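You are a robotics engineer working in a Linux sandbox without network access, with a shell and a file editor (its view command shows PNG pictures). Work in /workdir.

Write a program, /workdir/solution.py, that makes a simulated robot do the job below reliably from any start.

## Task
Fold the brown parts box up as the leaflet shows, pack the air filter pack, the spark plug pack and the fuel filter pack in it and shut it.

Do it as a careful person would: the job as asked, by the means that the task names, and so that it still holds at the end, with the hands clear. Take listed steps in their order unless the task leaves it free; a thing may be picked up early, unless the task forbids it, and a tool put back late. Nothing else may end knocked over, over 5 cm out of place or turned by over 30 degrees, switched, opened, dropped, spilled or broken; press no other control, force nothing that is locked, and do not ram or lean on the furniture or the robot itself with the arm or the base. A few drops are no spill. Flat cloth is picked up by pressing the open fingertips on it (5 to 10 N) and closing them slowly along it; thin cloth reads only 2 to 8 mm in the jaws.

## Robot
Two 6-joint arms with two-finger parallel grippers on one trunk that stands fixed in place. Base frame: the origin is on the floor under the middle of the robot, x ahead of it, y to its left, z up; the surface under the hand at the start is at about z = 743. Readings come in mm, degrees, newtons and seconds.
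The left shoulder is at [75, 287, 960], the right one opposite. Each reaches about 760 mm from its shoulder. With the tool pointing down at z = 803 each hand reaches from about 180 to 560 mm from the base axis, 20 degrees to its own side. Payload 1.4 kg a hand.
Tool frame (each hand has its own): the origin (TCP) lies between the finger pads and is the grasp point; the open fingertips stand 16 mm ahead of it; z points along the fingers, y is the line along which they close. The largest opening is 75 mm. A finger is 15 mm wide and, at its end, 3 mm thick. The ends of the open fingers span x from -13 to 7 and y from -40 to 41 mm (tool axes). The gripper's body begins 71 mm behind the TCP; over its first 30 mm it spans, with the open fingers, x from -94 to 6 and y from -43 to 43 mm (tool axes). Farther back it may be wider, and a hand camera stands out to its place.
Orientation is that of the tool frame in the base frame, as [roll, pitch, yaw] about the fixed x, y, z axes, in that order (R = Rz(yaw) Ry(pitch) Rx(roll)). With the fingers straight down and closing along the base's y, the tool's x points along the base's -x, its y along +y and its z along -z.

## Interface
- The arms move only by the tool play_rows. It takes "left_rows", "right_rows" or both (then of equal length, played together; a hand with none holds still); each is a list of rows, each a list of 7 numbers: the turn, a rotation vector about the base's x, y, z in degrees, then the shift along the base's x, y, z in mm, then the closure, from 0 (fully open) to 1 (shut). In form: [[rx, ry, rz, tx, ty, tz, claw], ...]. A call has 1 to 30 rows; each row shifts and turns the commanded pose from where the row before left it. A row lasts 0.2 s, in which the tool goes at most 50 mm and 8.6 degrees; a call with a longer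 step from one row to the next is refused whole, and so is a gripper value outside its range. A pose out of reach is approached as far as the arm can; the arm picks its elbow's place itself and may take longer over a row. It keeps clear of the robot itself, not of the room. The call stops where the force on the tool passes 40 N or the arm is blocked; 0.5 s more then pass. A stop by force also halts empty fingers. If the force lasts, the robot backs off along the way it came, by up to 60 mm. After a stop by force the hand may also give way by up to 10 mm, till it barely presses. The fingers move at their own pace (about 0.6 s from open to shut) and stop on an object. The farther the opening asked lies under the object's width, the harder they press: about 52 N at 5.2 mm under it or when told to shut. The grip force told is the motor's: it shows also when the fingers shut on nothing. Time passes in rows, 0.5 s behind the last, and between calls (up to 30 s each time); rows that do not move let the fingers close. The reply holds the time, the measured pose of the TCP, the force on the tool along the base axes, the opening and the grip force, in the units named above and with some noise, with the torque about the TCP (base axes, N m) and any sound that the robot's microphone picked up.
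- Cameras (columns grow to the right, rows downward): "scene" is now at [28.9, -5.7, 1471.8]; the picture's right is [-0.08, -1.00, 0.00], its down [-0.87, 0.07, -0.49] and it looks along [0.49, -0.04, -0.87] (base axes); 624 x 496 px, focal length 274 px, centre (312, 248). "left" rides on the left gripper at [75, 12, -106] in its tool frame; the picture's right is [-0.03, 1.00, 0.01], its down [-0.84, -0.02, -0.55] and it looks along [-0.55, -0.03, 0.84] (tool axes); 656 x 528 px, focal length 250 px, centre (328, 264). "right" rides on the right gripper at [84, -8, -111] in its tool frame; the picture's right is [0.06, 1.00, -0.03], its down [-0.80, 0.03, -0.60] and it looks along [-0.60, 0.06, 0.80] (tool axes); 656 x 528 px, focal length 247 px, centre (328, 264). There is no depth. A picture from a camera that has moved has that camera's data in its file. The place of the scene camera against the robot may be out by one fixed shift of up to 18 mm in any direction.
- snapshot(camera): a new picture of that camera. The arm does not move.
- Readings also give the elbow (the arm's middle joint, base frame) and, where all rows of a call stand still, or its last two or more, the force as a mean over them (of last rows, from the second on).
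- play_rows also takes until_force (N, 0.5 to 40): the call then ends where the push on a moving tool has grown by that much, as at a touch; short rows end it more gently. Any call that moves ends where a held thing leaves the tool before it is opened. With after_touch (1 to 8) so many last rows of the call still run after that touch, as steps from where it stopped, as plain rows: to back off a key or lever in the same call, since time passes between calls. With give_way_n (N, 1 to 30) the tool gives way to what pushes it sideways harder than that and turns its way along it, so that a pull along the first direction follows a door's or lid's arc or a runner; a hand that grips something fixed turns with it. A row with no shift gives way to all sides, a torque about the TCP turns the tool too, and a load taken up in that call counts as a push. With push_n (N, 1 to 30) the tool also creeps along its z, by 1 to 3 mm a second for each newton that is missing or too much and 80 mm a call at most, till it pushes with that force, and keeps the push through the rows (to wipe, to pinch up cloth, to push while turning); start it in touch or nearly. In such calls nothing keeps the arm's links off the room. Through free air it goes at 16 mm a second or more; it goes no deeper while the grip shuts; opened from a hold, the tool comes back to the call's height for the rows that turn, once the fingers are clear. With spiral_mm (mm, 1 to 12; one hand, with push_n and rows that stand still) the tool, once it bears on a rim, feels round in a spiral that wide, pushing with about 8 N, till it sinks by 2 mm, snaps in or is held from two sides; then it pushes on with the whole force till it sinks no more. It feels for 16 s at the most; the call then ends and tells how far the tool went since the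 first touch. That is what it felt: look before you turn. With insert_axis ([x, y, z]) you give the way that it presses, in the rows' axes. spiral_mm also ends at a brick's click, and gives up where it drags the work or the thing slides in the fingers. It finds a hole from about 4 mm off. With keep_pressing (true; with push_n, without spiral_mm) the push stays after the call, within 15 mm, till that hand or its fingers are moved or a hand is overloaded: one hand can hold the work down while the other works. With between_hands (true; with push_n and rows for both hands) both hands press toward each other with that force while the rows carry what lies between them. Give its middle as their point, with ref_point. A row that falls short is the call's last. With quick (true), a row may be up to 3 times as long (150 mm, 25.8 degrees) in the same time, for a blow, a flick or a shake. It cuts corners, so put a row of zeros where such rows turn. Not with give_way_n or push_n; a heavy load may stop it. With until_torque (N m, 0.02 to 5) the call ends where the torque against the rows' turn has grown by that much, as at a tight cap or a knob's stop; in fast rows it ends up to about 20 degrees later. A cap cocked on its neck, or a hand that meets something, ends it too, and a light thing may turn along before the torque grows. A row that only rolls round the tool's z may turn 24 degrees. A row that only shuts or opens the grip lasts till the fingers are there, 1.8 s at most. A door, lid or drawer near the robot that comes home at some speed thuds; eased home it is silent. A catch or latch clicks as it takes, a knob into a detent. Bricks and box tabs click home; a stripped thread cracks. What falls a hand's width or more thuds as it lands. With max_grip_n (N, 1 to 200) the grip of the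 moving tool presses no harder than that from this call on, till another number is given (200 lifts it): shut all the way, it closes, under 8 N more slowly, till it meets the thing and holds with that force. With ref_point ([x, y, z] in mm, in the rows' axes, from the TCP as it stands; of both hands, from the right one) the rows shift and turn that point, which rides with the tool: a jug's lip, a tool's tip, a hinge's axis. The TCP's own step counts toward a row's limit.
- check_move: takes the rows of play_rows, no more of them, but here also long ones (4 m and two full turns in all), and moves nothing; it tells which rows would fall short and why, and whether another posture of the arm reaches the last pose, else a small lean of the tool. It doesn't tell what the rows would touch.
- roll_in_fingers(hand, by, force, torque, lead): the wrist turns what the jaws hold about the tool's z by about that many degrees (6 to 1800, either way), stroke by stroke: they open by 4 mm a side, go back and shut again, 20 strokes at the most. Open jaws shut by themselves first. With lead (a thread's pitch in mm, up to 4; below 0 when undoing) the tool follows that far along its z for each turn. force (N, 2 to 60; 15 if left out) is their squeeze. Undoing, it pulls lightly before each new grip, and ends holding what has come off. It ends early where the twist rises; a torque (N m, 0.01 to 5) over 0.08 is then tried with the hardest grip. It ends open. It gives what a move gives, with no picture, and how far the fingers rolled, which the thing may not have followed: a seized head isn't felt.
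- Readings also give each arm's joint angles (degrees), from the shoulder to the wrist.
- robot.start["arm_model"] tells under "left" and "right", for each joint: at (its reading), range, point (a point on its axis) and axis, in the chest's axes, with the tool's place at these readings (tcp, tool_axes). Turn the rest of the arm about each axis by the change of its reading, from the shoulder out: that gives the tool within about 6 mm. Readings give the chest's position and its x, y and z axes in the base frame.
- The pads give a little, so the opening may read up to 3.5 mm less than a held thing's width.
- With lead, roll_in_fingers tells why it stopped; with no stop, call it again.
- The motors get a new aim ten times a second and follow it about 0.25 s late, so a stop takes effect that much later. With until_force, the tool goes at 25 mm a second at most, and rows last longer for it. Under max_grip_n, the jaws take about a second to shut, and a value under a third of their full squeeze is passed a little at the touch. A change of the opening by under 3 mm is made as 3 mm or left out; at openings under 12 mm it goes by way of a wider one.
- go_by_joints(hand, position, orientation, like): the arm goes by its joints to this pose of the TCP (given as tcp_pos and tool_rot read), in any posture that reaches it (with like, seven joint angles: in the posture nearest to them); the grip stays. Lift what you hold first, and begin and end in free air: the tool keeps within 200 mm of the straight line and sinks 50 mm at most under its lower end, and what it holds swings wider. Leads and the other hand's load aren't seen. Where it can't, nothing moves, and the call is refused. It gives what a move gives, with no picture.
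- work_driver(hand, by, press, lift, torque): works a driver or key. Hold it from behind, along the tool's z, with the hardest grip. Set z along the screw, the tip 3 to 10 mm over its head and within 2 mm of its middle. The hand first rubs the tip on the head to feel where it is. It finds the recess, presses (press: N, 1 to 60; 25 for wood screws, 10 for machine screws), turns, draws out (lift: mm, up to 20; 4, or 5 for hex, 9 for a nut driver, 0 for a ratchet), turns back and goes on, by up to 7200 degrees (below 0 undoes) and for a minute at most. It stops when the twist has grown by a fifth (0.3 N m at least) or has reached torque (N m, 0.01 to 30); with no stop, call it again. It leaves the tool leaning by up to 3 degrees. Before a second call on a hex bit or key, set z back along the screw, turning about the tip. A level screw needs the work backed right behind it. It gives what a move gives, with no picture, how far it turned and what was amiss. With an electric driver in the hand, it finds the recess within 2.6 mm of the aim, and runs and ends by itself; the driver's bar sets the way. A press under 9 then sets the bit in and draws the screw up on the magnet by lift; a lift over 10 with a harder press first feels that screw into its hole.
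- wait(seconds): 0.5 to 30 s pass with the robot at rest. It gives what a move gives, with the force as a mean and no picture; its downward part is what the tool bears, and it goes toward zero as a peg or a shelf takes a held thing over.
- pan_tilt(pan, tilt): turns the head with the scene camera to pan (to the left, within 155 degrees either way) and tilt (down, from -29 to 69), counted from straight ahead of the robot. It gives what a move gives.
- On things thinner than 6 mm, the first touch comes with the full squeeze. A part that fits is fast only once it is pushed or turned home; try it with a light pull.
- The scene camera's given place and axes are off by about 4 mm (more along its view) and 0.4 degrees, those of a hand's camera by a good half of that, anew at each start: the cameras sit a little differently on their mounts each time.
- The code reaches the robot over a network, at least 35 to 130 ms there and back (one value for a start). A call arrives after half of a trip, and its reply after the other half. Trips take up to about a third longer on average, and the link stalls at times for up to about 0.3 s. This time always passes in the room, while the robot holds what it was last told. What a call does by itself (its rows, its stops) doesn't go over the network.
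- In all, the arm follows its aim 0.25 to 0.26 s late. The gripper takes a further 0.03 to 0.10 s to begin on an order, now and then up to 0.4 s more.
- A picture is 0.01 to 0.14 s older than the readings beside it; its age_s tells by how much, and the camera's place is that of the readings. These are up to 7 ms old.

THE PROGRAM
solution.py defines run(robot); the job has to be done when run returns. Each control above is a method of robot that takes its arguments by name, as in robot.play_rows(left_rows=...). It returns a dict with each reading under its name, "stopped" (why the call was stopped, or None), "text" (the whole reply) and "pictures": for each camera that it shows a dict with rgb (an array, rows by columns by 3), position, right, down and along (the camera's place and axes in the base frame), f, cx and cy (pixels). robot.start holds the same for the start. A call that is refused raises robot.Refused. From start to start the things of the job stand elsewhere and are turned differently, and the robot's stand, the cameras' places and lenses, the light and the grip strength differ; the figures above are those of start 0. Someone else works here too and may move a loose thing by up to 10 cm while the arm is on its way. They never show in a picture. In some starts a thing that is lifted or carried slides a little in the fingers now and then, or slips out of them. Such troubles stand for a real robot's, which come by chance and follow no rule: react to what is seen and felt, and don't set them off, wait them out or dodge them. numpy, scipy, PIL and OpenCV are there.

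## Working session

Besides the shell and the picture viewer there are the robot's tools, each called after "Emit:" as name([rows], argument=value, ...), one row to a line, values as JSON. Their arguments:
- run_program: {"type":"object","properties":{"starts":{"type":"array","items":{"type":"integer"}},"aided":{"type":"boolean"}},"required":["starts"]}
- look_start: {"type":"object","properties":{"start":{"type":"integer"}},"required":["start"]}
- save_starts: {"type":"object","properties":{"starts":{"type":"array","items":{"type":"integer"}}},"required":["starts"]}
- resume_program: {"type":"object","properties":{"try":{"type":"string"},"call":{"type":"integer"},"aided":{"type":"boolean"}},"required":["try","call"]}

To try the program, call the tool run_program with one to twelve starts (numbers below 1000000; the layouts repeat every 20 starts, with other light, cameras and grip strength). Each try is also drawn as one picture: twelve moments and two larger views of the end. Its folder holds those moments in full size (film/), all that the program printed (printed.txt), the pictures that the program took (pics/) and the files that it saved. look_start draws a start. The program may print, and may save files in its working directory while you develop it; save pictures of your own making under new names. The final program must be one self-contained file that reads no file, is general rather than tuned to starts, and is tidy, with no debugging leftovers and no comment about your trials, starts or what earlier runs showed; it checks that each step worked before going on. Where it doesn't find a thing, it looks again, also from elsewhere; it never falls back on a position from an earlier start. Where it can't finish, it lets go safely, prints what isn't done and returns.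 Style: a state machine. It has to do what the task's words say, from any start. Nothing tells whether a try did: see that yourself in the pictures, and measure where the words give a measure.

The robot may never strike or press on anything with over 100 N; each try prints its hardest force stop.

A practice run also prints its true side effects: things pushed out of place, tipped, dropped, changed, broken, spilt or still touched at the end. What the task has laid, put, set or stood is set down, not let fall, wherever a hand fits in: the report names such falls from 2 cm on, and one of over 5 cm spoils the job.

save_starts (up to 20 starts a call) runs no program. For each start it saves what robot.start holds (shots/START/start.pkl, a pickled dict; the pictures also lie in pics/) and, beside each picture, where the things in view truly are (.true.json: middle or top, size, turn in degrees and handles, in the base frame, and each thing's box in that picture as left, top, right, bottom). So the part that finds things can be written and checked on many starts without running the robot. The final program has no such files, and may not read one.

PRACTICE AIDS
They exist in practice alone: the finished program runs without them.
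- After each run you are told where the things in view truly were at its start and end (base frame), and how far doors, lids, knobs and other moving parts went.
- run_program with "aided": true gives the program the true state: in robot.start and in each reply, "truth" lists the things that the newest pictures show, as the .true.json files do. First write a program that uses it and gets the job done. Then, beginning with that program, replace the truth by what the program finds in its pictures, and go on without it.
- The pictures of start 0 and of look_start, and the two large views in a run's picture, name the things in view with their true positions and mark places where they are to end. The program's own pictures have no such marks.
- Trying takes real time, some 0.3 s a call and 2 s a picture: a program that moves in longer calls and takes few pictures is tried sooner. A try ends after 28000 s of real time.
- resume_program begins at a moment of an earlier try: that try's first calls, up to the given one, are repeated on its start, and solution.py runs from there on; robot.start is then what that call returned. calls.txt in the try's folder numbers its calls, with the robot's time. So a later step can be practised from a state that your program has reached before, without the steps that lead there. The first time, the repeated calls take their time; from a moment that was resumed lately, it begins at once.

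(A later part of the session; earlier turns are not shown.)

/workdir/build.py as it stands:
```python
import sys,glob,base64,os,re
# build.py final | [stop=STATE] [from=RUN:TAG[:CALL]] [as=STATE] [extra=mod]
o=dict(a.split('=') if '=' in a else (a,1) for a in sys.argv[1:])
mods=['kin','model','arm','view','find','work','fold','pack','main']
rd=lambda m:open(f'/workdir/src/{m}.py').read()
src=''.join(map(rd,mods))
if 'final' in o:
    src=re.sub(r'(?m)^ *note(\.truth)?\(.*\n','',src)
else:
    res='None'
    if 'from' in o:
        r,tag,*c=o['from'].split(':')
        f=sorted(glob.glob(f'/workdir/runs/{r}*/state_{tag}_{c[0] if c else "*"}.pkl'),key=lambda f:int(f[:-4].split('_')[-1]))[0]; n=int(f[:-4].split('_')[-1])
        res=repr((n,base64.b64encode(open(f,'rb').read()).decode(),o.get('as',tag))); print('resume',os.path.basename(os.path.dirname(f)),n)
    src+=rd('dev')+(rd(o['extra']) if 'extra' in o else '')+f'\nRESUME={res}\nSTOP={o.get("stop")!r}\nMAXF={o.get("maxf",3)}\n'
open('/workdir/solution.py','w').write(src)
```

```bash
cd /workdir && grep -n "square_wing" -r src && sed -n '/def square_wing/,/^    def /p' src/fold.py && wc -l src/*.py solution.py && cat f.sh q.sh
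```

```text
src/fold.py:293:            self.square_wing(name)
src/fold.py:296:    def square_wing(self, name):
    def square_wing(self, name):
        """Looks how a wing has come to rest, and nudges it upright if it leans in over the lid."""
        hand, s = self.aft, sign_of(name)
        R, inside = self.across(hand, 8 * s, 26), np.array([62 * s, 235, 38])
        self.hover(hand, inside, R, claw=1.0)
        for reach in (83, 86, 89):
            self.sight_box(hand, 5.0, [name], [{name: 80.0}, {name: 100.0}])
            note.truth(self, hand)
            if self.angles[name] < 96:
                break
            self.rig.move(hand, [self.way(p, R, step=8, rows=2) for p in (inside, (reach * s, 235, 38), (reach * s, 235, 38), inside, inside + UP * 40)] + [Way(rows=1)])
        self.rise(hand)

    def lift_lid(self):
   242 src/arm.py
    84 src/dev.py
    16 src/exp.py
    44 src/exp1.py
    10 src/exp2.py
   106 src/find.py
   369 src/fold.py
   465 src/job.py
    69 src/job0.py
   465 src/job1.py
   103 src/kin.py
   227 src/main.py
    53 src/model.py
   198 src/pack.py
   422 src/view.py
   375 src/work.py
     8 src/x.py
  2183 solution.py
  5439 total
W=${W:-260} ./q.sh $1 "${2:-.}" | sed -E 's/ ?T ([a-z_:+-]+ )?n[0-9]+ ([-0-9]+ [-0-9]+) [0-9]+ ([-0-9]+) [0-9]+ d \[[^]]*\]/ T \1\2 \3/' | grep -v -E "^T (air|spark|fuel)"
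#!/bin/bash
# q.sh RUN [grep pattern]: compact log
for d in $(ls -d runs/${1}*); do echo "## $d"; sed -z -E 's/ *# [0-9]+ stops so far[^\n]*\n//g' $d/printed.txt | sed 's/ *$//' | grep -v '^$' | grep -v -E '^  survey|\^|^    |^  File|Traceback' | grep -E "${2:-.}" | sed -E 's/\[ +/[/g; s/  +/ /g; s/\. / /g; s/\.\]/]/g; s/ filter pack| plug pack//g; s/the commanded pose is now the measured one//' | cut -c1-${W:-170}; done
```

Emit:
resume_program(try="083_start74", call=482, aided=true)

```text
start 74: the program ran to its end; ended at 889 s after 156 calls; force stops 0; side effects: none; picture: runs/086_start74/film.png
truly, at the start (base frame, mm): brown parts box middle [394.0, -10.0, 742.0], turned 3.0 degrees; air filter pack middle [302.0, -405.0, 753.0], turned -97.0 degrees; brown parts box inside top [394.0, -8.0, 744.0], turned 3.0 degrees; spark plug pack middle [470.0, -269.0, 753.0], turned -16.0 degrees; fuel filter pack middle [348.0, 380.0, 753.0], turned -24.0 degrees; brown parts box lid flap middle [377.0, 300.0, 742.0], turned to 0.0 degrees (shut 90.0, open 0.0); brown parts box inner wall middle [403.0, -177.0, 742.0], turned to -0.0 degrees (shut 90.0, open 0.0); brown parts box left front ear middle [277.0, -124.0, 742.0], turned to -0.0 degrees (shut 90.0, open 0.0); brown parts box wall top middle [402.0, -148.0, 742.0], turned to -0.0 degrees (shut 90.0, open 0.0); brown parts box front wall middle [400.0, -118.0, 742.0], turned to -0.0 degrees (shut 90.0, open 0.0); brown parts box lid middle [382.0, 201.0, 742.0], turned to 0.0 degrees (shut 90.0, open 0.0); brown parts box left side middle [271.0, -16.0, 742.0], turned to 0.0 degrees (shut 90.0, open 0.0); brown parts box left lid wing middle [270.0, 198.0, 742.0], turned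 to 0.0 degrees (shut 90.0, open 0.0); brown parts box right front ear middle [523.0, -110.0, 742.0], turned to -0.0 degrees (shut 90.0, open 0.0); brown parts box right lid wing middle [495.0, 211.0, 742.0], turned to 0.0 degrees (shut 90.0, open 0.0); brown parts box right side middle [517.0, -3.0, 742.0], turned to 0.0 degrees (shut 90.0, open 0.0)
truly, at the end (base frame, mm): brown parts box middle [396.0, -86.0, 742.0], turned -1.0 degrees; air filter pack middle [394.0, -84.0, 756.0], turned -89.0 degrees; brown parts box inside top [396.0, -85.0, 744.0], turned -1.0 degrees; spark plug pack middle [342.0, -85.0, 756.0], turned 89.0 degrees; fuel filter pack middle [454.0, -91.0, 756.0], turned -90.0 degrees; brown parts box lid flap middle [399.0, 213.0, 761.0], turned to 58.2 degrees (shut 90.0, open 0.0); brown parts box left front ear middle [328.0, -164.0, 769.0], turned to 89.6 degrees (shut 90.0, open 0.0); brown parts box wall top middle [395.0, -165.0, 796.0], turned to 90.0 degrees (shut 90.0, open 0.0); brown parts box front wall middle [395.0, -168.0, 769.0], turned to 89.5 degrees (shut 90.0, open 0.0); brown parts box left lid wing middle [309.0, 129.0, 763.0], turned to 96.2 degrees (shut 90.0, open 0.0); brown parts box inner wall middle [395.0, -161.0, 769.0], turned to 89.2 degrees (shut 90.0, open 0.0); brown parts box left side middle [299.0, -85.0, 769.0], turned to 89.2 degrees (shut 90.0, open 0.0); brown parts box lid middle [398.0, 125.0, 742.0], turned to 0.0 degrees (shut 90.0, open 0.0); brown parts box right lid wing middle [489.0, 127.0, 763.0], turned to 93.7 degrees (shut 90.0, open 0.0)
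truly, parts that move: brown parts box lid flap turns from 90 (shut) to 0 (open) degrees: 0 at the start, 0 to 115.1 on the way, 58.2 at the end; brown parts box inner wall turns from 90 (shut) to 0 (open) degrees: -0 at the start, -0 to 108.7 on the way, 89.2 at the end; brown parts box left front ear turns from 90 (shut) to 0 (open) degrees: -0 at the start, -23.9 to 157.2 on the way, 89.6 at the end; brown parts box wall top turns from 90 (shut) to 0 (open) degrees: -0 at the start, -0.1 to 97.1 on the way, 90 at the end; brown parts box front wall turns from 90 (shut) to 0 (open) degrees: -0 at the start, -0.1 to 90.5 on the way, 89.5 at the end; brown parts box lid turns from 90 (shut) to 0 (open) degrees: 0 at the start, -0.1 to 0.1 on the way, 0 at the end; brown parts box left side turns from 90 (shut) to 0 (open) degrees: 0 at the start, 0 to 145.2 on the way, 89.2 at the end; brown parts box left lid wing turns from 90 (shut) to 0 (open) degrees: 0 at the start, 0 to 172 on the way, 96.2 at the end
```

```bash
cd /workdir && ./f.sh 086; sed -n 235,312p src/fold.py
```

```text
## runs/086_start74
== wings call 482 t 672.9
 locate left 0.91 [1.4 0.5] {}
 pry 0 62.2 52.7 locate left 0.94 [-1.1 -0 ] {'wing+': 15}
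 saw 15 T 396 -88 0 side+=89 bear+=88 fear+=90 rim=90 inner=89 front=90 bear-=89 fear-=90 side-=89 wing+=19
 locate left 0.81 [1 -0.1] {}
 pry 0 63.2 52.7 locate left 0.83 [0.2 -0.4] {'wing-': 18}
 saw 18 T 396 -88 -1 wing-=20
 locate left 0.86 [-0.3 0.1] {}
 pry 0 61.5 54.4 locate left 0.87 [-0.6 1.1] {'flap': 18}
 saw 18 T 396 -87 -1 flap=19
 hold right [-3.2 -8.2 -7.7] [-4.7 -2.4 28.6]
 locate left 0.84 [-0 4.2] {'wing+': 18}
 14/2/-4 24/2/-3 32/3/-3 41/3/-2 53/4/-2 67/4/-2 82/4/-3 90/3/-3 100/4/-3 113/5/-2 133/5/-1 149/4/2 159/3/2 173/4/1 173/4/1 173/4/0 173/5/0 174/5/0 173/6/0 174/6/1
 T 396 -86 -1 wing+=172
 locate left 0.77 [-3 -4.4] {'wing+': 100}
 T 396 -86 -1 wing+=102
 locate left 0.84 [1.1 -0.3] {'wing+': 100}
 T 396 -86 -1
 locate left 0.74 [0.2 -0.9] {'wing+': 97}
 T 396 -86 -1 wing+=98
 T fold_lid_panel:wing+ 396 -86 -1 wing+=94
 hold right [-1.6 -4 -4.2] [-2.9 -1.1 27.5]
 locate left 0.45 [7.3 -0.4] {'wing-': 11}
 locate left 0.43 [8.8 -0.5] {'flap': 16, 'wing-': 13}
 28/2/-6 34/0/2 36/2/4 40/3/3 46/5/4 62/5/3 84/5/3 90/4/2 103/5/2 121/5/3 139/4/5 155/3/6 168/3/6 172/3/5 172/4/5 172/4/5 172/5/5 172/6/6 172/7/5 172/7/5 173/8/6 173/9/6 173/9/5
 T 396 -86 -1 wing-=172
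 locate left 0.9 [0.8 4.6] {'wing-': 101}
 T 396 -86 -1 wing-=103
 locate left 0.92 [-1.4 1.7] {'wing-': 99}
 T 396 -86 -1 wing-=100
 locate left 0.95 [-0.2 0.3] {'wing-': 95}
 T 396 -86 -1 wing-=96
 T fold_lid_panel:wing- 396 -86 -1
 hold right [-2.8 -6.1 -5.5] [-2 -0.8 27.8]
 locate left 0.77 [0.8 -0.4] {'flap': 8}
 30/2/-5 33/1/-0 39/2/-1 48/3/-0 62/4/1 73/4/1 88/4/1 103/4/1 114/3/0 121/4/0
 T 396 -86 -1 flap=115
 T fold_lid_panel:flap 396 -86 -1 flap=58
 T end 396 -86 -1
== wings call 635 t 882.8
 T end 396 -86 -1
FINAL back side+=89 bear+=88 fear+=90 rim=90 inner=89 front=90 back=-0 bear-=89 fear-=90 side-=89 lid=0 flap=58 wing-=96 wing+=94
            lag = np.clip(lag + 0.8 * (z - self.tip(hand, finger)[2]), -8, 4)
            note("roll", y, self.tip(hand, finger), end="")
            note.truth(self, hand)
        for angles in ((70, 90), (115, 130, 145)):
            self.rig.move(hand, [rolling(a) for a in angles], max_grip_n=25)
            note("roll", angles, self.tip(hand), end="")
            note.truth(self, hand)
        self.rig.move(hand, [self.way((0, -70, 9), hand_frame(), push=-UP * 3, rows=3)])
        for grip, lean in ((25, 0), (200, 0), (200, 8), (200, 16)):
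            if self.arm[hand].width > 12 and self.tip(hand)[2] < 36:
                self.rig.move(hand, [self.way((0, -77, 10), hand_frame(0, (0, lean)), claw=1.0, rows=2), Way(rows=5)], max_grip_n=grip)
                note("pinch", self.arm[hand].width, self.tip(hand), end="")
                note.truth(self, hand)
        if not 4 < self.arm[hand].width < 14 or self.tip(hand)[2] > 30:
            raise Trouble("the front wall is not rolled up between the fingers")
        self.angles.update(dict.fromkeys(("front", "rim", "inner", "fear+", "fear-", "side+", "side-"), 90.0))

    def latch_front(self):
        """Rocks the pinched front wall until both its tabs have clicked into their slots."""
        hand = self.fore
        p = np.array([0, -77.0, max(14.0, self.tip(hand)[2])])
        for lean, down, grip in ((0, 20, 200), (-6, 20, 200), (-12, 20, 200), (-12, 20, 25), (-17, 22, 25)):
            if self.rig.clicks >= 2:
                break
            way = self.way(p, hand_frame(0, (0, lean)), claw=1.0, push=-UP * down, rows=3)
            self.rig.move(hand, [way, way], max_grip_n=grip)
            note("latch", lean, self.arm[hand].width, self.tip(hand), self.rig.clicks)
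        self.rig.move(hand, [self.way(p, hand_frame(), push=-UP * 8, rows=3), Way(claw=0.5, push=-UP * 4, rows=3), Way(rows=2)], max_grip_n=200)
        self.rise(hand)

    def press_down(self, hand, p, R, force):
        """Presses the shut fingers on a point; gives the height at which they come to rest."""
        self.rig.move(hand, [self.way(p + UP * 25, R), self.way(p, R, step=6), self.way(p, R, push=-UP * force, rows=3), self.way(p, R, push=-UP * force, rows=2)])
        height = self.tip(hand)[2]
        note("press", self.tip(hand))
        self.let_go(hand)
        return height

    def clamp(self):
        """Holds the tray by its front wall."""
        hand = self.fore
        self.hover(hand, FRONT_WALL, hand_frame(), claw=0.55, height=55)
        self.sight_box(hand)
        self.rig.move(hand, [self.way(FRONT_WALL, hand_frame(), step=15), Way(claw=1.0, rows=4), Way(rows=3),
                             self.way(FRONT_WALL, hand_frame(0, (0, -3)), push=-UP * 15)], max_grip_n=200)
        note("wall", self.arm[hand].width)
        if not 4 < self.arm[hand].width < 14:
            raise Trouble("the front wall is not between the fingers")

    def unclamp(self):
        self.rig.move(self.fore, [self.way(FRONT_WALL, hand_frame()), Way(claw=0.55, rows=3), self.way(FRONT_WALL + UP * 55, hand_frame())])

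    def fold_lid_panel(self, name):
        s = sign_of(name)
        self.park(self.aft)
        self.hold(self.fore, (-40 * s, 160 if s else 170), self.across(self.fore, 5 + 8 * s, 32))
        self.overfold(name, self.aft, 255 * abs(s), 176.0 if s else 120.0, 9.0)
        if s:
            self.square_wing(name)
        self.let_go(self.fore)

    def square_wing(self, name):
        """Looks how a wing has come to rest, and nudges it upright if it leans in over the lid."""
        hand, s = self.aft, sign_of(name)
        R, inside = self.across(hand, 8 * s, 26), np.array([62 * s, 235, 38])
        self.hover(hand, inside, R, claw=1.0)
        for reach in (83, 86, 89):
            self.sight_box(hand, 5.0, [name], [{name: 80.0}, {name: 100.0}])
            note.truth(self, hand)
            if self.angles[name] < 96:
                break
            self.rig.move(hand, [self.way(p, R, step=8, rows=2) for p in (inside, (reach * s, 235, 38), (reach * s, 235, 38), inside, inside + UP * 40)] + [Way(rows=1)])
        self.rise(hand)

    def lift_lid(self):
        """Gives the back wall its first set by lifting the lid at its flap."""
        hand, back = self.aft, Crease("back", {})
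        grasp = Crease("flap", {}).point(self.angles["flap"], 24, 0)
```

```bash
cd /workdir && cp -r src src_bak086 && python3 build.py && python3 dry.py 390 -85 0 | tail -3
```

```text
['sides:1928>pry:1361', 'ears:1938>pry:1361', 'front:1954>pry:1361', 'wings:1998>pry:1361', 'wings:1998>pry:1361', 'press:2025']
```

Emit:
run_program(starts=[84,85,86,87,88,89,90,91,92,93,96,97], aided=true)

```text
start 84: the program ran to its end; ended at 946 s after 691 calls; force stops 0; side effects: none; picture: runs/087_start84/film.png
truly, at the start (base frame, mm): brown parts box middle [421.0, -79.0, 742.0], turned 13.0 degrees; air filter pack middle [380.0, -391.0, 752.0], turned -23.0 degrees; brown parts box inside top [420.0, -77.0, 743.0], turned 13.0 degrees; spark plug pack middle [639.0, -272.0, 753.0], turned -82.0 degrees; fuel filter pack middle [442.0, 336.0, 752.0], turned -56.0 degrees; brown parts box left back ear middle [277.0, 0.0, 742.0], turned to 0.0 degrees (shut 90.0, open 0.0); brown parts box left front ear middle [324.0, -210.0, 742.0], turned to -0.0 degrees (shut 90.0, open 0.0); brown parts box left lid wing middle [264.0, 106.0, 742.0], turned to 0.0 degrees (shut 90.0, open 0.0); brown parts box wall top middle [451.0, -213.0, 742.0], turned to -0.0 degrees (shut 90.0, open 0.0); brown parts box inner wall middle [457.0, -242.0, 742.0], turned to -0.0 degrees (shut 90.0, open 0.0); brown parts box front wall middle [444.0, -184.0, 742.0], turned to -0.0 degrees (shut 90.0, open 0.0); brown parts box back wall middle [397.0, 27.0, 742.0], turned to -0.0 degrees (shut 90.0, open 0.0); brown parts box left side middle [301.0, -105.0, 742.0], turned to 0.0 degrees (shut 90.0, open 0.0); brown parts box lid middle [375.0, 128.0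, 742.0], turned to 0.0 degrees (shut 90.0, open 0.0); brown parts box lid flap middle [353.0, 224.0, 742.0], turned to 0.0 degrees (shut 90.0, open 0.0); brown parts box right front ear middle [564.0, -157.0, 742.0], turned to -0.0 degrees (shut 90.0, open 0.0)
truly, at the end (base frame, mm): brown parts box wall top middle [407.0, -164.0, 795.0], turned to 88.3 degrees (shut 90.0, open 0.0); brown parts box front wall middle [407.0, -167.0, 769.0], turned to 89.5 degrees (shut 90.0, open 0.0); brown parts box inner wall middle [407.0, -160.0, 769.0], turned to 91.0 degrees (shut 90.0, open 0.0); brown parts box left side middle [308.0, -87.0, 769.0], turned to 89.7 degrees (shut 90.0, open 0.0); brown parts box left lid wing middle [315.0, -83.0, 771.0], turned to 94.6 degrees (shut 90.0, open 0.0); brown parts box lid middle [405.0, -78.0, 792.0], turned to 94.6 degrees (shut 90.0, open 0.0)
truly, parts that move: brown parts box left back ear turns from 90 (shut) to 0 (open) degrees: 0 at the start, -18.1 to 161.9 on the way, 89.6 at the end; brown parts box left front ear turns from 90 (shut) to 0 (open) degrees: -0 at the start, -18.2 to 158.5 on the way, 89.6 at the end; brown parts box left lid wing turns from 90 (shut) to 0 (open) degrees: 0 at the start, 0 to 172 on the way, 94.6 at the end; brown parts box wall top turns from 90 (shut) to 0 (open) degrees: -0 at the start, -1.3 to 97.1 on the way, 88.3 at the end; brown parts box inner wall turns from 90 (shut) to 0 (open) degrees: -0 at the start, -0 to 110.8 on the way, 91 at the end; brown parts box front wall turns from 90 (shut) to 0 (open) degrees: -0 at the start, -0.1 to 90.5 on the way, 89.5 at the end; brown parts box back wall turns from 90 (shut) to 0 (open) degrees: -0 at the start, -0.8 to 90.5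 on the way, 87.8 at the end; brown parts box left side turns from 90 (shut) to 0 (open) degrees: 0 at the start, 0 to 143 on the way, 89.7 at the end

start 85: the program ran to its end; ended at 1088 s after 763 calls; force stops 0; side effects: none; picture: runs/087_start85/film.png
truly, at the start (base frame, mm): brown parts box middle [405.0, 16.0, 746.0], turned -28.0 degrees; air filter pack middle [426.0, 408.0, 756.0], turned 70.0 degrees; brown parts box inside top [406.0, 17.0, 748.0], turned -28.0 degrees; spark plug pack middle [509.0, -288.0, 757.0], turned -94.0 degrees; fuel filter pack middle [264.0, -199.0, 758.0], turned 104.0 degrees; brown parts box left back ear middle [346.0, 168.0, 746.0], turned to 0.0 degrees (shut 90.0, open 0.0); brown parts box left lid wing middle [405.0, 258.0, 746.0], turned to 0.0 degrees (shut 90.0, open 0.0); brown parts box left side middle [296.0, 73.0, 746.0], turned to 0.0 degrees (shut 90.0, open 0.0); brown parts box back wall middle [455.0, 111.0, 746.0], turned to -0.0 degrees (shut 90.0, open 0.0); brown parts box lid middle [503.0, 203.0, 746.0], turned to 0.0 degrees (shut 90.0, open 0.0); brown parts box left front ear middle [246.0, -23.0, 746.0], turned to -0.0 degrees (shut 90.0, open 0.0); brown parts box inner wall middle [328.0, -133.0, 746.0], turned to -0.0 degrees (shut 90.0, open 0.0); brown parts box wall top middle [341.0, -107.0, 746.0], turned to -0.0 degrees (shut 90.0, open 0.0); brown parts box front wall middle [355.0, -80.0, 746.0], turned to -0.0 degrees (shut 90.0, open 0.0); brown parts box lid flap middle [549.0, 290.0, 746.0], turned to 0.0 degrees (shut 90.0, open 0.0); brown parts box right back ear middle [564.0, 54.0, 746.0], turned to 0.0 degrees (shut 90.0, open 0.0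)
truly, at the end (base frame, mm): brown parts box wall top middle [391.0, -165.0, 800.0], turned to 88.8 degrees (shut 90.0, open 0.0); brown parts box front wall middle [391.0, -168.0, 773.0], turned to 89.5 degrees (shut 90.0, open 0.0); brown parts box inner wall middle [391.0, -161.0, 773.0], turned to 90.4 degrees (shut 90.0, open 0.0); brown parts box left side middle [301.0, -79.0, 773.0], turned to 89.7 degrees (shut 90.0, open 0.0); brown parts box left lid wing middle [308.0, -75.0, 776.0], turned to 95.5 degrees (shut 90.0, open 0.0); green shorts middle [462.0, -713.0, 772.0], its own corners (two of the hem, then the upper outer ends) [[507.0, -750.0, 746.0], [497.0, -623.0, 746.0], [502.0, -682.0, 758.0], [551.0, -711.0, 746.0]], the middle of its top edge [481.0, -572.0, 778.0], 24% lying open; brown parts box lid middle [398.0, -80.0, 796.0], turned to 94.4 degrees (shut 90.0, open 0.0); brown parts box right lid wing middle [488.0, -89.0, 776.0], turned to 94.2 degrees (shut 90.0, open 0.0); brown parts box right side middle [493.0, -94.0, 773.0], turned to 89.7 degrees (shut 90.0, open 0.0)
truly, parts that move: brown parts box left back ear turns from 90 (shut) to 0 (open) degrees: 0 at the start, -22.8 to 167.4 on the way, 89.5 at the end; brown parts box left lid wing turns from 90 (shut) to 0 (open) degrees: 0 at the start, 0 to 172 on the way, 95.5 at the end; brown parts box left side turns from 90 (shut) to 0 (open) degrees: 0 at the start, 0 to 144.8 on the way, 89.7 at the end; brown parts box back wall turns from 90 (shut) to 0 (open) degrees: -0 at the start, -2 to 90.5 on the way, 87.8 at the end; brown parts box lid turns from 90 (shut) to 0 (open) degrees: 0 at the start, -0.6 to 94.4 on the way, 94.4 at the end; brown parts box left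 front ear turns from 90 (shut) to 0 (open) degrees: -0 at the start, -22.9 to 160.1 on the way, 89.6 at the end; brown parts box inner wall turns from 90 (shut) to 0 (open) degrees: -0 at the start, -0 to 109.9 on the way, 90.4 at the end; brown parts box wall top turns from 90 (shut) to 0 (open) degrees: -0 at the start, -0.1 to 97.2 on the way, 88.8 at the end

start 86: the program ran to its end; ended at 1226 s after 890 calls; force stops 0; side effects: none; picture: runs/087_start86/film.png
truly, at the start (base frame, mm): brown parts box middle [304.0, 97.0, 742.0], turned 20.0 degrees; air filter pack middle [562.0, -67.0, 751.0], turned 31.0 degrees; brown parts box inside top [303.0, 99.0, 743.0], turned 20.0 degrees; spark plug pack middle [396.0, -152.0, 752.0], turned 156.0 degrees; fuel filter pack middle [63.0, 497.0, 753.0], turned -66.0 degrees; brown parts box left front ear middle [226.0, -47.0, 742.0], turned to -0.0 degrees (shut 90.0, open 0.0); brown parts box right back ear middle [382.0, 241.0, 742.0], turned to 0.0 degrees (shut 90.0, open 0.0); brown parts box right lid wing middle [335.0, 337.0, 742.0], turned to 0.0 degrees (shut 90.0, open 0.0); brown parts box front wall middle [341.0, -5.0, 742.0], turned to -0.0 degrees (shut 90.0, open 0.0); brown parts box wall top middle [352.0, -33.0, 742.0], turned to -0.0 degrees (shut 90.0, open 0.0); brown parts box inner wall middle [362.0, -60.0, 742.0], turned to -0.0 degrees (shut 90.0, open 0.0); brown parts box back wall middle [266.0, 199.0, 742.0], turned to -0.0 degrees (shut 90.0, open 0.0); brown parts box lid middle [230.0, 295.0, 742.0], turned to 0.0 degrees (shut 90.0, open 0.0); brown parts box left side middle [188.0, 54.0, 742.0], turned to 0.0 degrees (shut 90.0, open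 0.0); brown parts box right side middle [419.0, 140.0, 742.0], turned to 0.0 degrees (shut 90.0, open 0.0); brown parts box lid flap middle [196.0, 387.0, 742.0], turned to 0.0 degrees (shut 90.0, open 0.0)
truly, at the end (base frame, mm): leaflet middle [545.0, 425.0, 873.0], turned -46.0 degrees; brown parts box wall top middle [402.0, -160.0, 795.0], turned to 88.4 degrees (shut 90.0, open 0.0); brown parts box front wall middle [402.0, -163.0, 768.0], turned to 89.5 degrees (shut 90.0, open 0.0); brown parts box inner wall middle [402.0, -156.0, 769.0], turned to 90.8 degrees (shut 90.0, open 0.0); brown parts box left side middle [306.0, -81.0, 768.0], turned to 89.7 degrees (shut 90.0, open 0.0); brown parts box left lid wing middle [313.0, -76.0, 771.0], turned to 96.2 degrees (shut 90.0, open 0.0); brown parts box lid middle [402.0, -74.0, 791.0], turned to 94.7 degrees (shut 90.0, open 0.0)
truly, parts that move: brown parts box left front ear turns from 90 (shut) to 0 (open) degrees: -0 at the start, -18.8 to 159.4 on the way, 89.6 at the end; brown parts box right back ear turns from 90 (shut) to 0 (open) degrees: 0 at the start, -16.2 to 163.7 on the way, 89.4 at the end; brown parts box right lid wing turns from 90 (shut) to 0 (open) degrees: 0 at the start, 0 to 172 on the way, 94.5 at the end; brown parts box front wall turns from 90 (shut) to 0 (open) degrees: -0 at the start, -0.1 to 91.3 on the way, 89.5 at the end; brown parts box wall top turns from 90 (shut) to 0 (open) degrees: -0 at the start, -0.1 to 97.4 on the way, 88.4 at the end; brown parts box inner wall turns from 90 (shut) to 0 (open) degrees: -0 at the start, -0 to 108.5 on the way, 90.8 at the end; brown parts box back wall turns from 90 (shut) to 0 (open) degrees: -0 at the start,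 -0.1 to 90.5 on the way, 87.8 at the end; brown parts box lid turns from 90 (shut) to 0 (open) degrees: 0 at the start, -0.8 to 94.7 on the way, 94.7 at the end

start 87: the program ran to its end; ended at 1049 s after 777 calls; force stops 0; side effects: none; picture: runs/087_start87/film.png
truly, at the start (base frame, mm): brown parts box middle [307.0, 6.0, 748.0], turned 5.0 degrees; air filter pack middle [408.0, 338.0, 758.0], turned 141.0 degrees; brown parts box inside top [307.0, 7.0, 749.0], turned 5.0 degrees; spark plug pack middle [227.0, -332.0, 758.0], turned -26.0 degrees; fuel filter pack middle [366.0, -322.0, 758.0], turned 13.0 degrees; brown parts box inner wall middle [323.0, -161.0, 748.0], turned to -0.0 degrees (shut 90.0, open 0.0); brown parts box wall top middle [320.0, -132.0, 748.0], turned to -0.0 degrees (shut 90.0, open 0.0); brown parts box front wall middle [317.0, -102.0, 748.0], turned to -0.0 degrees (shut 90.0, open 0.0); brown parts box left front ear middle [195.0, -113.0, 748.0], turned to -0.0 degrees (shut 90.0, open 0.0); brown parts box right front ear middle [440.0, -90.0, 748.0], turned to -0.0 degrees (shut 90.0, open 0.0); brown parts box back wall middle [298.0, 113.0, 748.0], turned to -0.0 degrees (shut 90.0, open 0.0); brown parts box left back ear middle [175.0, 102.0, 748.0], turned to 0.0 degrees (shut 90.0, open 0.0); brown parts box left side middle [185.0, -6.0, 748.0], turned to 0.0 degrees (shut 90.0, open 0.0); brown parts box lid middle [288.0, 216.0, 748.0], turned to 0.0 degrees (shut 90.0, open 0.0); brown parts box right back ear middle [420.0, 124.0, 748.0], turned to 0.0 degrees (shut 90.0, open 0.0); brown parts box left lid wing middle [176.0, 209.0, 748.0], turned to 0.0 degrees (shut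 90.0, open 0.0)
truly, at the end (base frame, mm): brown parts box wall top middle [384.0, -177.0, 801.0], turned to 89.3 degrees (shut 90.0, open 0.0); brown parts box front wall middle [383.0, -180.0, 774.0], turned to 89.5 degrees (shut 90.0, open 0.0); brown parts box inner wall middle [384.0, -173.0, 775.0], turned to 89.9 degrees (shut 90.0, open 0.0); brown parts box left side middle [290.0, -94.0, 774.0], turned to 89.6 degrees (shut 90.0, open 0.0); brown parts box left lid wing middle [297.0, -90.0, 778.0], turned to 94.4 degrees (shut 90.0, open 0.0); brown parts box lid middle [387.0, -91.0, 798.0], turned to 94.0 degrees (shut 90.0, open 0.0); brown parts box right side middle [484.0, -102.0, 774.0], turned to 89.6 degrees (shut 90.0, open 0.0)
truly, parts that move: brown parts box inner wall turns from 90 (shut) to 0 (open) degrees: -0 at the start, -0 to 109.2 on the way, 89.9 at the end; brown parts box wall top turns from 90 (shut) to 0 (open) degrees: -0 at the start, -0.9 to 98.4 on the way, 89.3 at the end; brown parts box front wall turns from 90 (shut) to 0 (open) degrees: -0 at the start, -0.1 to 90.5 on the way, 89.5 at the end; brown parts box left front ear turns from 90 (shut) to 0 (open) degrees: -0 at the start, -22 to 161.4 on the way, 89.6 at the end; brown parts box right front ear turns from 90 (shut) to 0 (open) degrees: -0 at the start, -36.5 to 161.6 on the way, 89.6 at the end; brown parts box back wall turns from 90 (shut) to 0 (open) degrees: -0 at the start, -1.5 to 90.5 on the way, 87.9 at the end; brown parts box left back ear turns from 90 (shut) to 0 (open) degrees: 0 at the start, -22 to 167.9 on the way, 89.7 at the end; brown parts box left side turns from 90 (shut) to 0 (open) degrees: 0 at the start, 0 to 144.4 on the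 way, 89.6 at the end

start 88: the program ran to its end; ended at 1075 s after 764 calls; force stops 0; side effects: none; picture: runs/087_start88/film.png
truly, at the start (base frame, mm): brown parts box middle [339.0, 13.0, 736.0], turned 162.0 degrees; air filter pack middle [488.0, 267.0, 745.0], turned -165.0 degrees; brown parts box inside top [338.0, 11.0, 737.0], turned 162.0 degrees; spark plug pack middle [465.0, -252.0, 747.0], turned 88.0 degrees; fuel filter pack middle [428.0, -394.0, 747.0], turned -31.0 degrees; brown parts box front wall middle [373.0, 116.0, 736.0], turned to -0.0 degrees (shut 90.0, open 0.0); brown parts box wall top middle [382.0, 144.0, 736.0], turned to -0.0 degrees (shut 90.0, open 0.0); brown parts box right front ear middle [256.0, 154.0, 736.0], turned to -0.0 degrees (shut 90.0, open 0.0); brown parts box inner wall middle [391.0, 172.0, 736.0], turned to -0.0 degrees (shut 90.0, open 0.0); brown parts box right side middle [222.0, 51.0, 736.0], turned to 0.0 degrees (shut 90.0, open 0.0); brown parts box left front ear middle [489.0, 76.0, 736.0], turned to -0.0 degrees (shut 90.0, open 0.0); brown parts box left side middle [456.0, -26.0, 736.0], turned to 0.0 degrees (shut 90.0, open 0.0); brown parts box back wall middle [305.0, -90.0, 736.0], turned to -0.0 degrees (shut 90.0, open 0.0); brown parts box right back ear middle [188.0, -51.0, 736.0], turned to 0.0 degrees (shut 90.0, open 0.0); brown parts box left back ear middle [422.0, -128.0, 736.0], turned to 0.0 degrees (shut 90.0, open 0.0); brown parts box lid flap middle [242.0, -281.0, 736.0], turned to 0.0 degrees (shut 90.0, open 0.0)
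truly, at the end (base frame, mm): brown parts box middle [404.0, 89.0, 736.0], turned -180.0 degrees; brown parts box wall top middle [403.0, 167.0, 789.0], turned to 89.1 degrees (shut 90.0, open 0.0); brown parts box front wall middle [403.0, 171.0, 763.0], turned to 89.5 degrees (shut 90.0, open 0.0); brown parts box inner wall middle [403.0, 163.0, 763.0], turned to 90.1 degrees (shut 90.0, open 0.0); brown parts box lid flap middle [403.0, 159.0, 761.0], turned to 85.2 degrees (shut 90.0, open 0.0); brown parts box right side middle [307.0, 88.0, 763.0], turned to 89.7 degrees (shut 90.0, open 0.0); brown parts box right lid wing middle [314.0, 83.0, 765.0], turned to 94.4 degrees (shut 90.0, open 0.0); brown parts box lid middle [404.0, 82.0, 786.0], turned to 94.6 degrees (shut 90.0, open 0.0)
truly, parts that move: brown parts box front wall turns from 90 (shut) to 0 (open) degrees: -0 at the start, -0.1 to 90.5 on the way, 89.5 at the end; brown parts box wall top turns from 90 (shut) to 0 (open) degrees: -0 at the start, -0.1 to 97.2 on the way, 89.1 at the end; brown parts box right front ear turns from 90 (shut) to 0 (open) degrees: -0 at the start, -21.1 to 158.9 on the way, 89.6 at the end; brown parts box inner wall turns from 90 (shut) to 0 (open) degrees: -0 at the start, -0 to 108.4 on the way, 90.1 at the end; brown parts box right side turns from 90 (shut) to 0 (open) degrees: 0 at the start, 0 to 144 on the way, 89.7 at the end; brown parts box left front ear turns from 90 (shut) to 0 (open) degrees: -0 at the start, -24.8 to 160.5 on the way, 89.6 at the end; brown parts box left side turns from 90 (shut) to 0 (open) degrees: 0 at the start, 0 to 145.4 on the way, 89.7 at the end; brown parts box back wall turns from 90 (shut) to 0 (open) degrees: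 -0 at the start, -0.1 to 90.5 on the way, 87.8 at the end

start 89: the program ran to its end; ended at 1118 s after 818 calls; force stops 0; side effects: none; picture: runs/087_start89/film.png
truly, at the start (base frame, mm): brown parts box middle [519.0, 120.0, 742.0], turned 21.0 degrees; air filter pack middle [424.0, -154.0, 752.0], turned -22.0 degrees; brown parts box inside top [518.0, 122.0, 743.0], turned 21.0 degrees; spark plug pack middle [570.0, 475.0, 753.0], turned 170.0 degrees; fuel filter pack middle [453.0, -308.0, 752.0], turned -91.0 degrees; brown parts box left front ear middle [442.0, -24.0, 742.0], turned to -0.0 degrees (shut 90.0, open 0.0); brown parts box left back ear middle [365.0, 177.0, 742.0], turned to 0.0 degrees (shut 90.0, open 0.0); brown parts box left lid wing middle [337.0, 281.0, 742.0], turned to 0.0 degrees (shut 90.0, open 0.0); brown parts box left side middle [403.0, 76.0, 742.0], turned to 0.0 degrees (shut 90.0, open 0.0); brown parts box back wall middle [480.0, 221.0, 742.0], turned to -0.0 degrees (shut 90.0, open 0.0); brown parts box lid middle [444.0, 318.0, 742.0], turned to 0.0 degrees (shut 90.0, open 0.0); brown parts box wall top middle [568.0, -9.0, 742.0], turned to -0.0 degrees (shut 90.0, open 0.0); brown parts box front wall middle [557.0, 19.0, 742.0], turned to -0.0 degrees (shut 90.0, open 0.0); brown parts box inner wall middle [578.0, -36.0, 742.0], turned to -0.0 degrees (shut 90.0, open 0.0); brown parts box lid flap middle [409.0, 410.0, 742.0], turned to 0.0 degrees (shut 90.0, open 0.0); brown parts box right back ear middle [595.0, 264.0, 742.0], turned to 0.0 degrees (shut 90.0, open 0.0)
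truly, at the end (base frame, mm): brown parts box wall top middle [405.0, -166.0, 795.0], turned to 88.8 degrees (shut 90.0, open 0.0); brown parts box front wall middle [405.0, -169.0, 768.0], turned to 89.5 degrees (shut 90.0, open 0.0); brown parts box inner wall middle [406.0, -162.0, 769.0], turned to 90.5 degrees (shut 90.0, open 0.0); brown parts box lid flap middle [406.0, -157.0, 770.0], turned to 86.4 degrees (shut 90.0, open 0.0); brown parts box left side middle [313.0, -82.0, 768.0], turned to 89.5 degrees (shut 90.0, open 0.0); brown parts box left lid wing middle [320.0, -78.0, 773.0], turned to 94.6 degrees (shut 90.0, open 0.0); brown parts box lid middle [410.0, -80.0, 793.0], turned to 93.3 degrees (shut 90.0, open 0.0)
truly, parts that move: brown parts box left front ear turns from 90 (shut) to 0 (open) degrees: -0 at the start, -22.3 to 157.7 on the way, 89.6 at the end; brown parts box left back ear turns from 90 (shut) to 0 (open) degrees: 0 at the start, -22.3 to 162.2 on the way, 89.5 at the end; brown parts box left lid wing turns from 90 (shut) to 0 (open) degrees: 0 at the start, 0 to 172 on the way, 94.6 at the end; brown parts box left side turns from 90 (shut) to 0 (open) degrees: 0 at the start, 0 to 144.5 on the way, 89.5 at the end; brown parts box back wall turns from 90 (shut) to 0 (open) degrees: -0 at the start, -0.5 to 90.5 on the way, 87.7 at the end; brown parts box lid turns from 90 (shut) to 0 (open) degrees: 0 at the start, -0.9 to 93.3 on the way, 93.3 at the end; brown parts box wall top turns from 90 (shut) to 0 (open) degrees: -0 at the start, -0.1 to 98.7 on the way, 88.8 at the end; brown parts box front wall turns from 90 (shut) to 0 (open) degrees: -0 at the start, -0.1 to 90.5 on the way, 89.5 at the end

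start 90: the program ran to its end; ended at 1058 s after 786 calls; force stops 0; side effects: none; picture: runs/087_start90/film.png
truly, at the start (base frame, mm): brown parts box middle [455.0, -155.0, 732.0], turned -29.0 degrees; air filter pack middle [441.0, 268.0, 741.0], turned 13.0 degrees; brown parts box inside top [456.0, -153.0, 734.0], turned -29.0 degrees; spark plug pack middle [217.0, -262.0, 742.0], turned 57.0 degrees; fuel filter pack middle [426.0, -541.0, 742.0], turned -12.0 degrees; brown parts box left front ear middle [295.0, -188.0, 732.0], turned to -0.0 degrees (shut 90.0, open 0.0); brown parts box inner wall middle [373.0, -301.0, 732.0], turned to -0.0 degrees (shut 90.0, open 0.0); brown parts box wall top middle [387.0, -275.0, 732.0], turned to -0.0 degrees (shut 90.0, open 0.0); brown parts box front wall middle [402.0, -249.0, 732.0], turned to -0.0 degrees (shut 90.0, open 0.0); brown parts box left side middle [347.0, -94.0, 732.0], turned to 0.0 degrees (shut 90.0, open 0.0); brown parts box left back ear middle [400.0, -1.0, 732.0], turned to 0.0 degrees (shut 90.0, open 0.0); brown parts box left lid wing middle [462.0, 88.0, 732.0], turned to 0.0 degrees (shut 90.0, open 0.0); brown parts box right front ear middle [509.0, -309.0, 732.0], turned to -0.0 degrees (shut 90.0, open 0.0); brown parts box back wall middle [508.0, -60.0, 732.0], turned to -0.0 degrees (shut 90.0, open 0.0); brown parts box right side middle [562.0, -215.0, 732.0], turned to 0.0 degrees (shut 90.0, open 0.0); brown parts box lid middle [558.0, 30.0, 732.0], turned to 0.0 degrees (shut 90.0, open 0.0)
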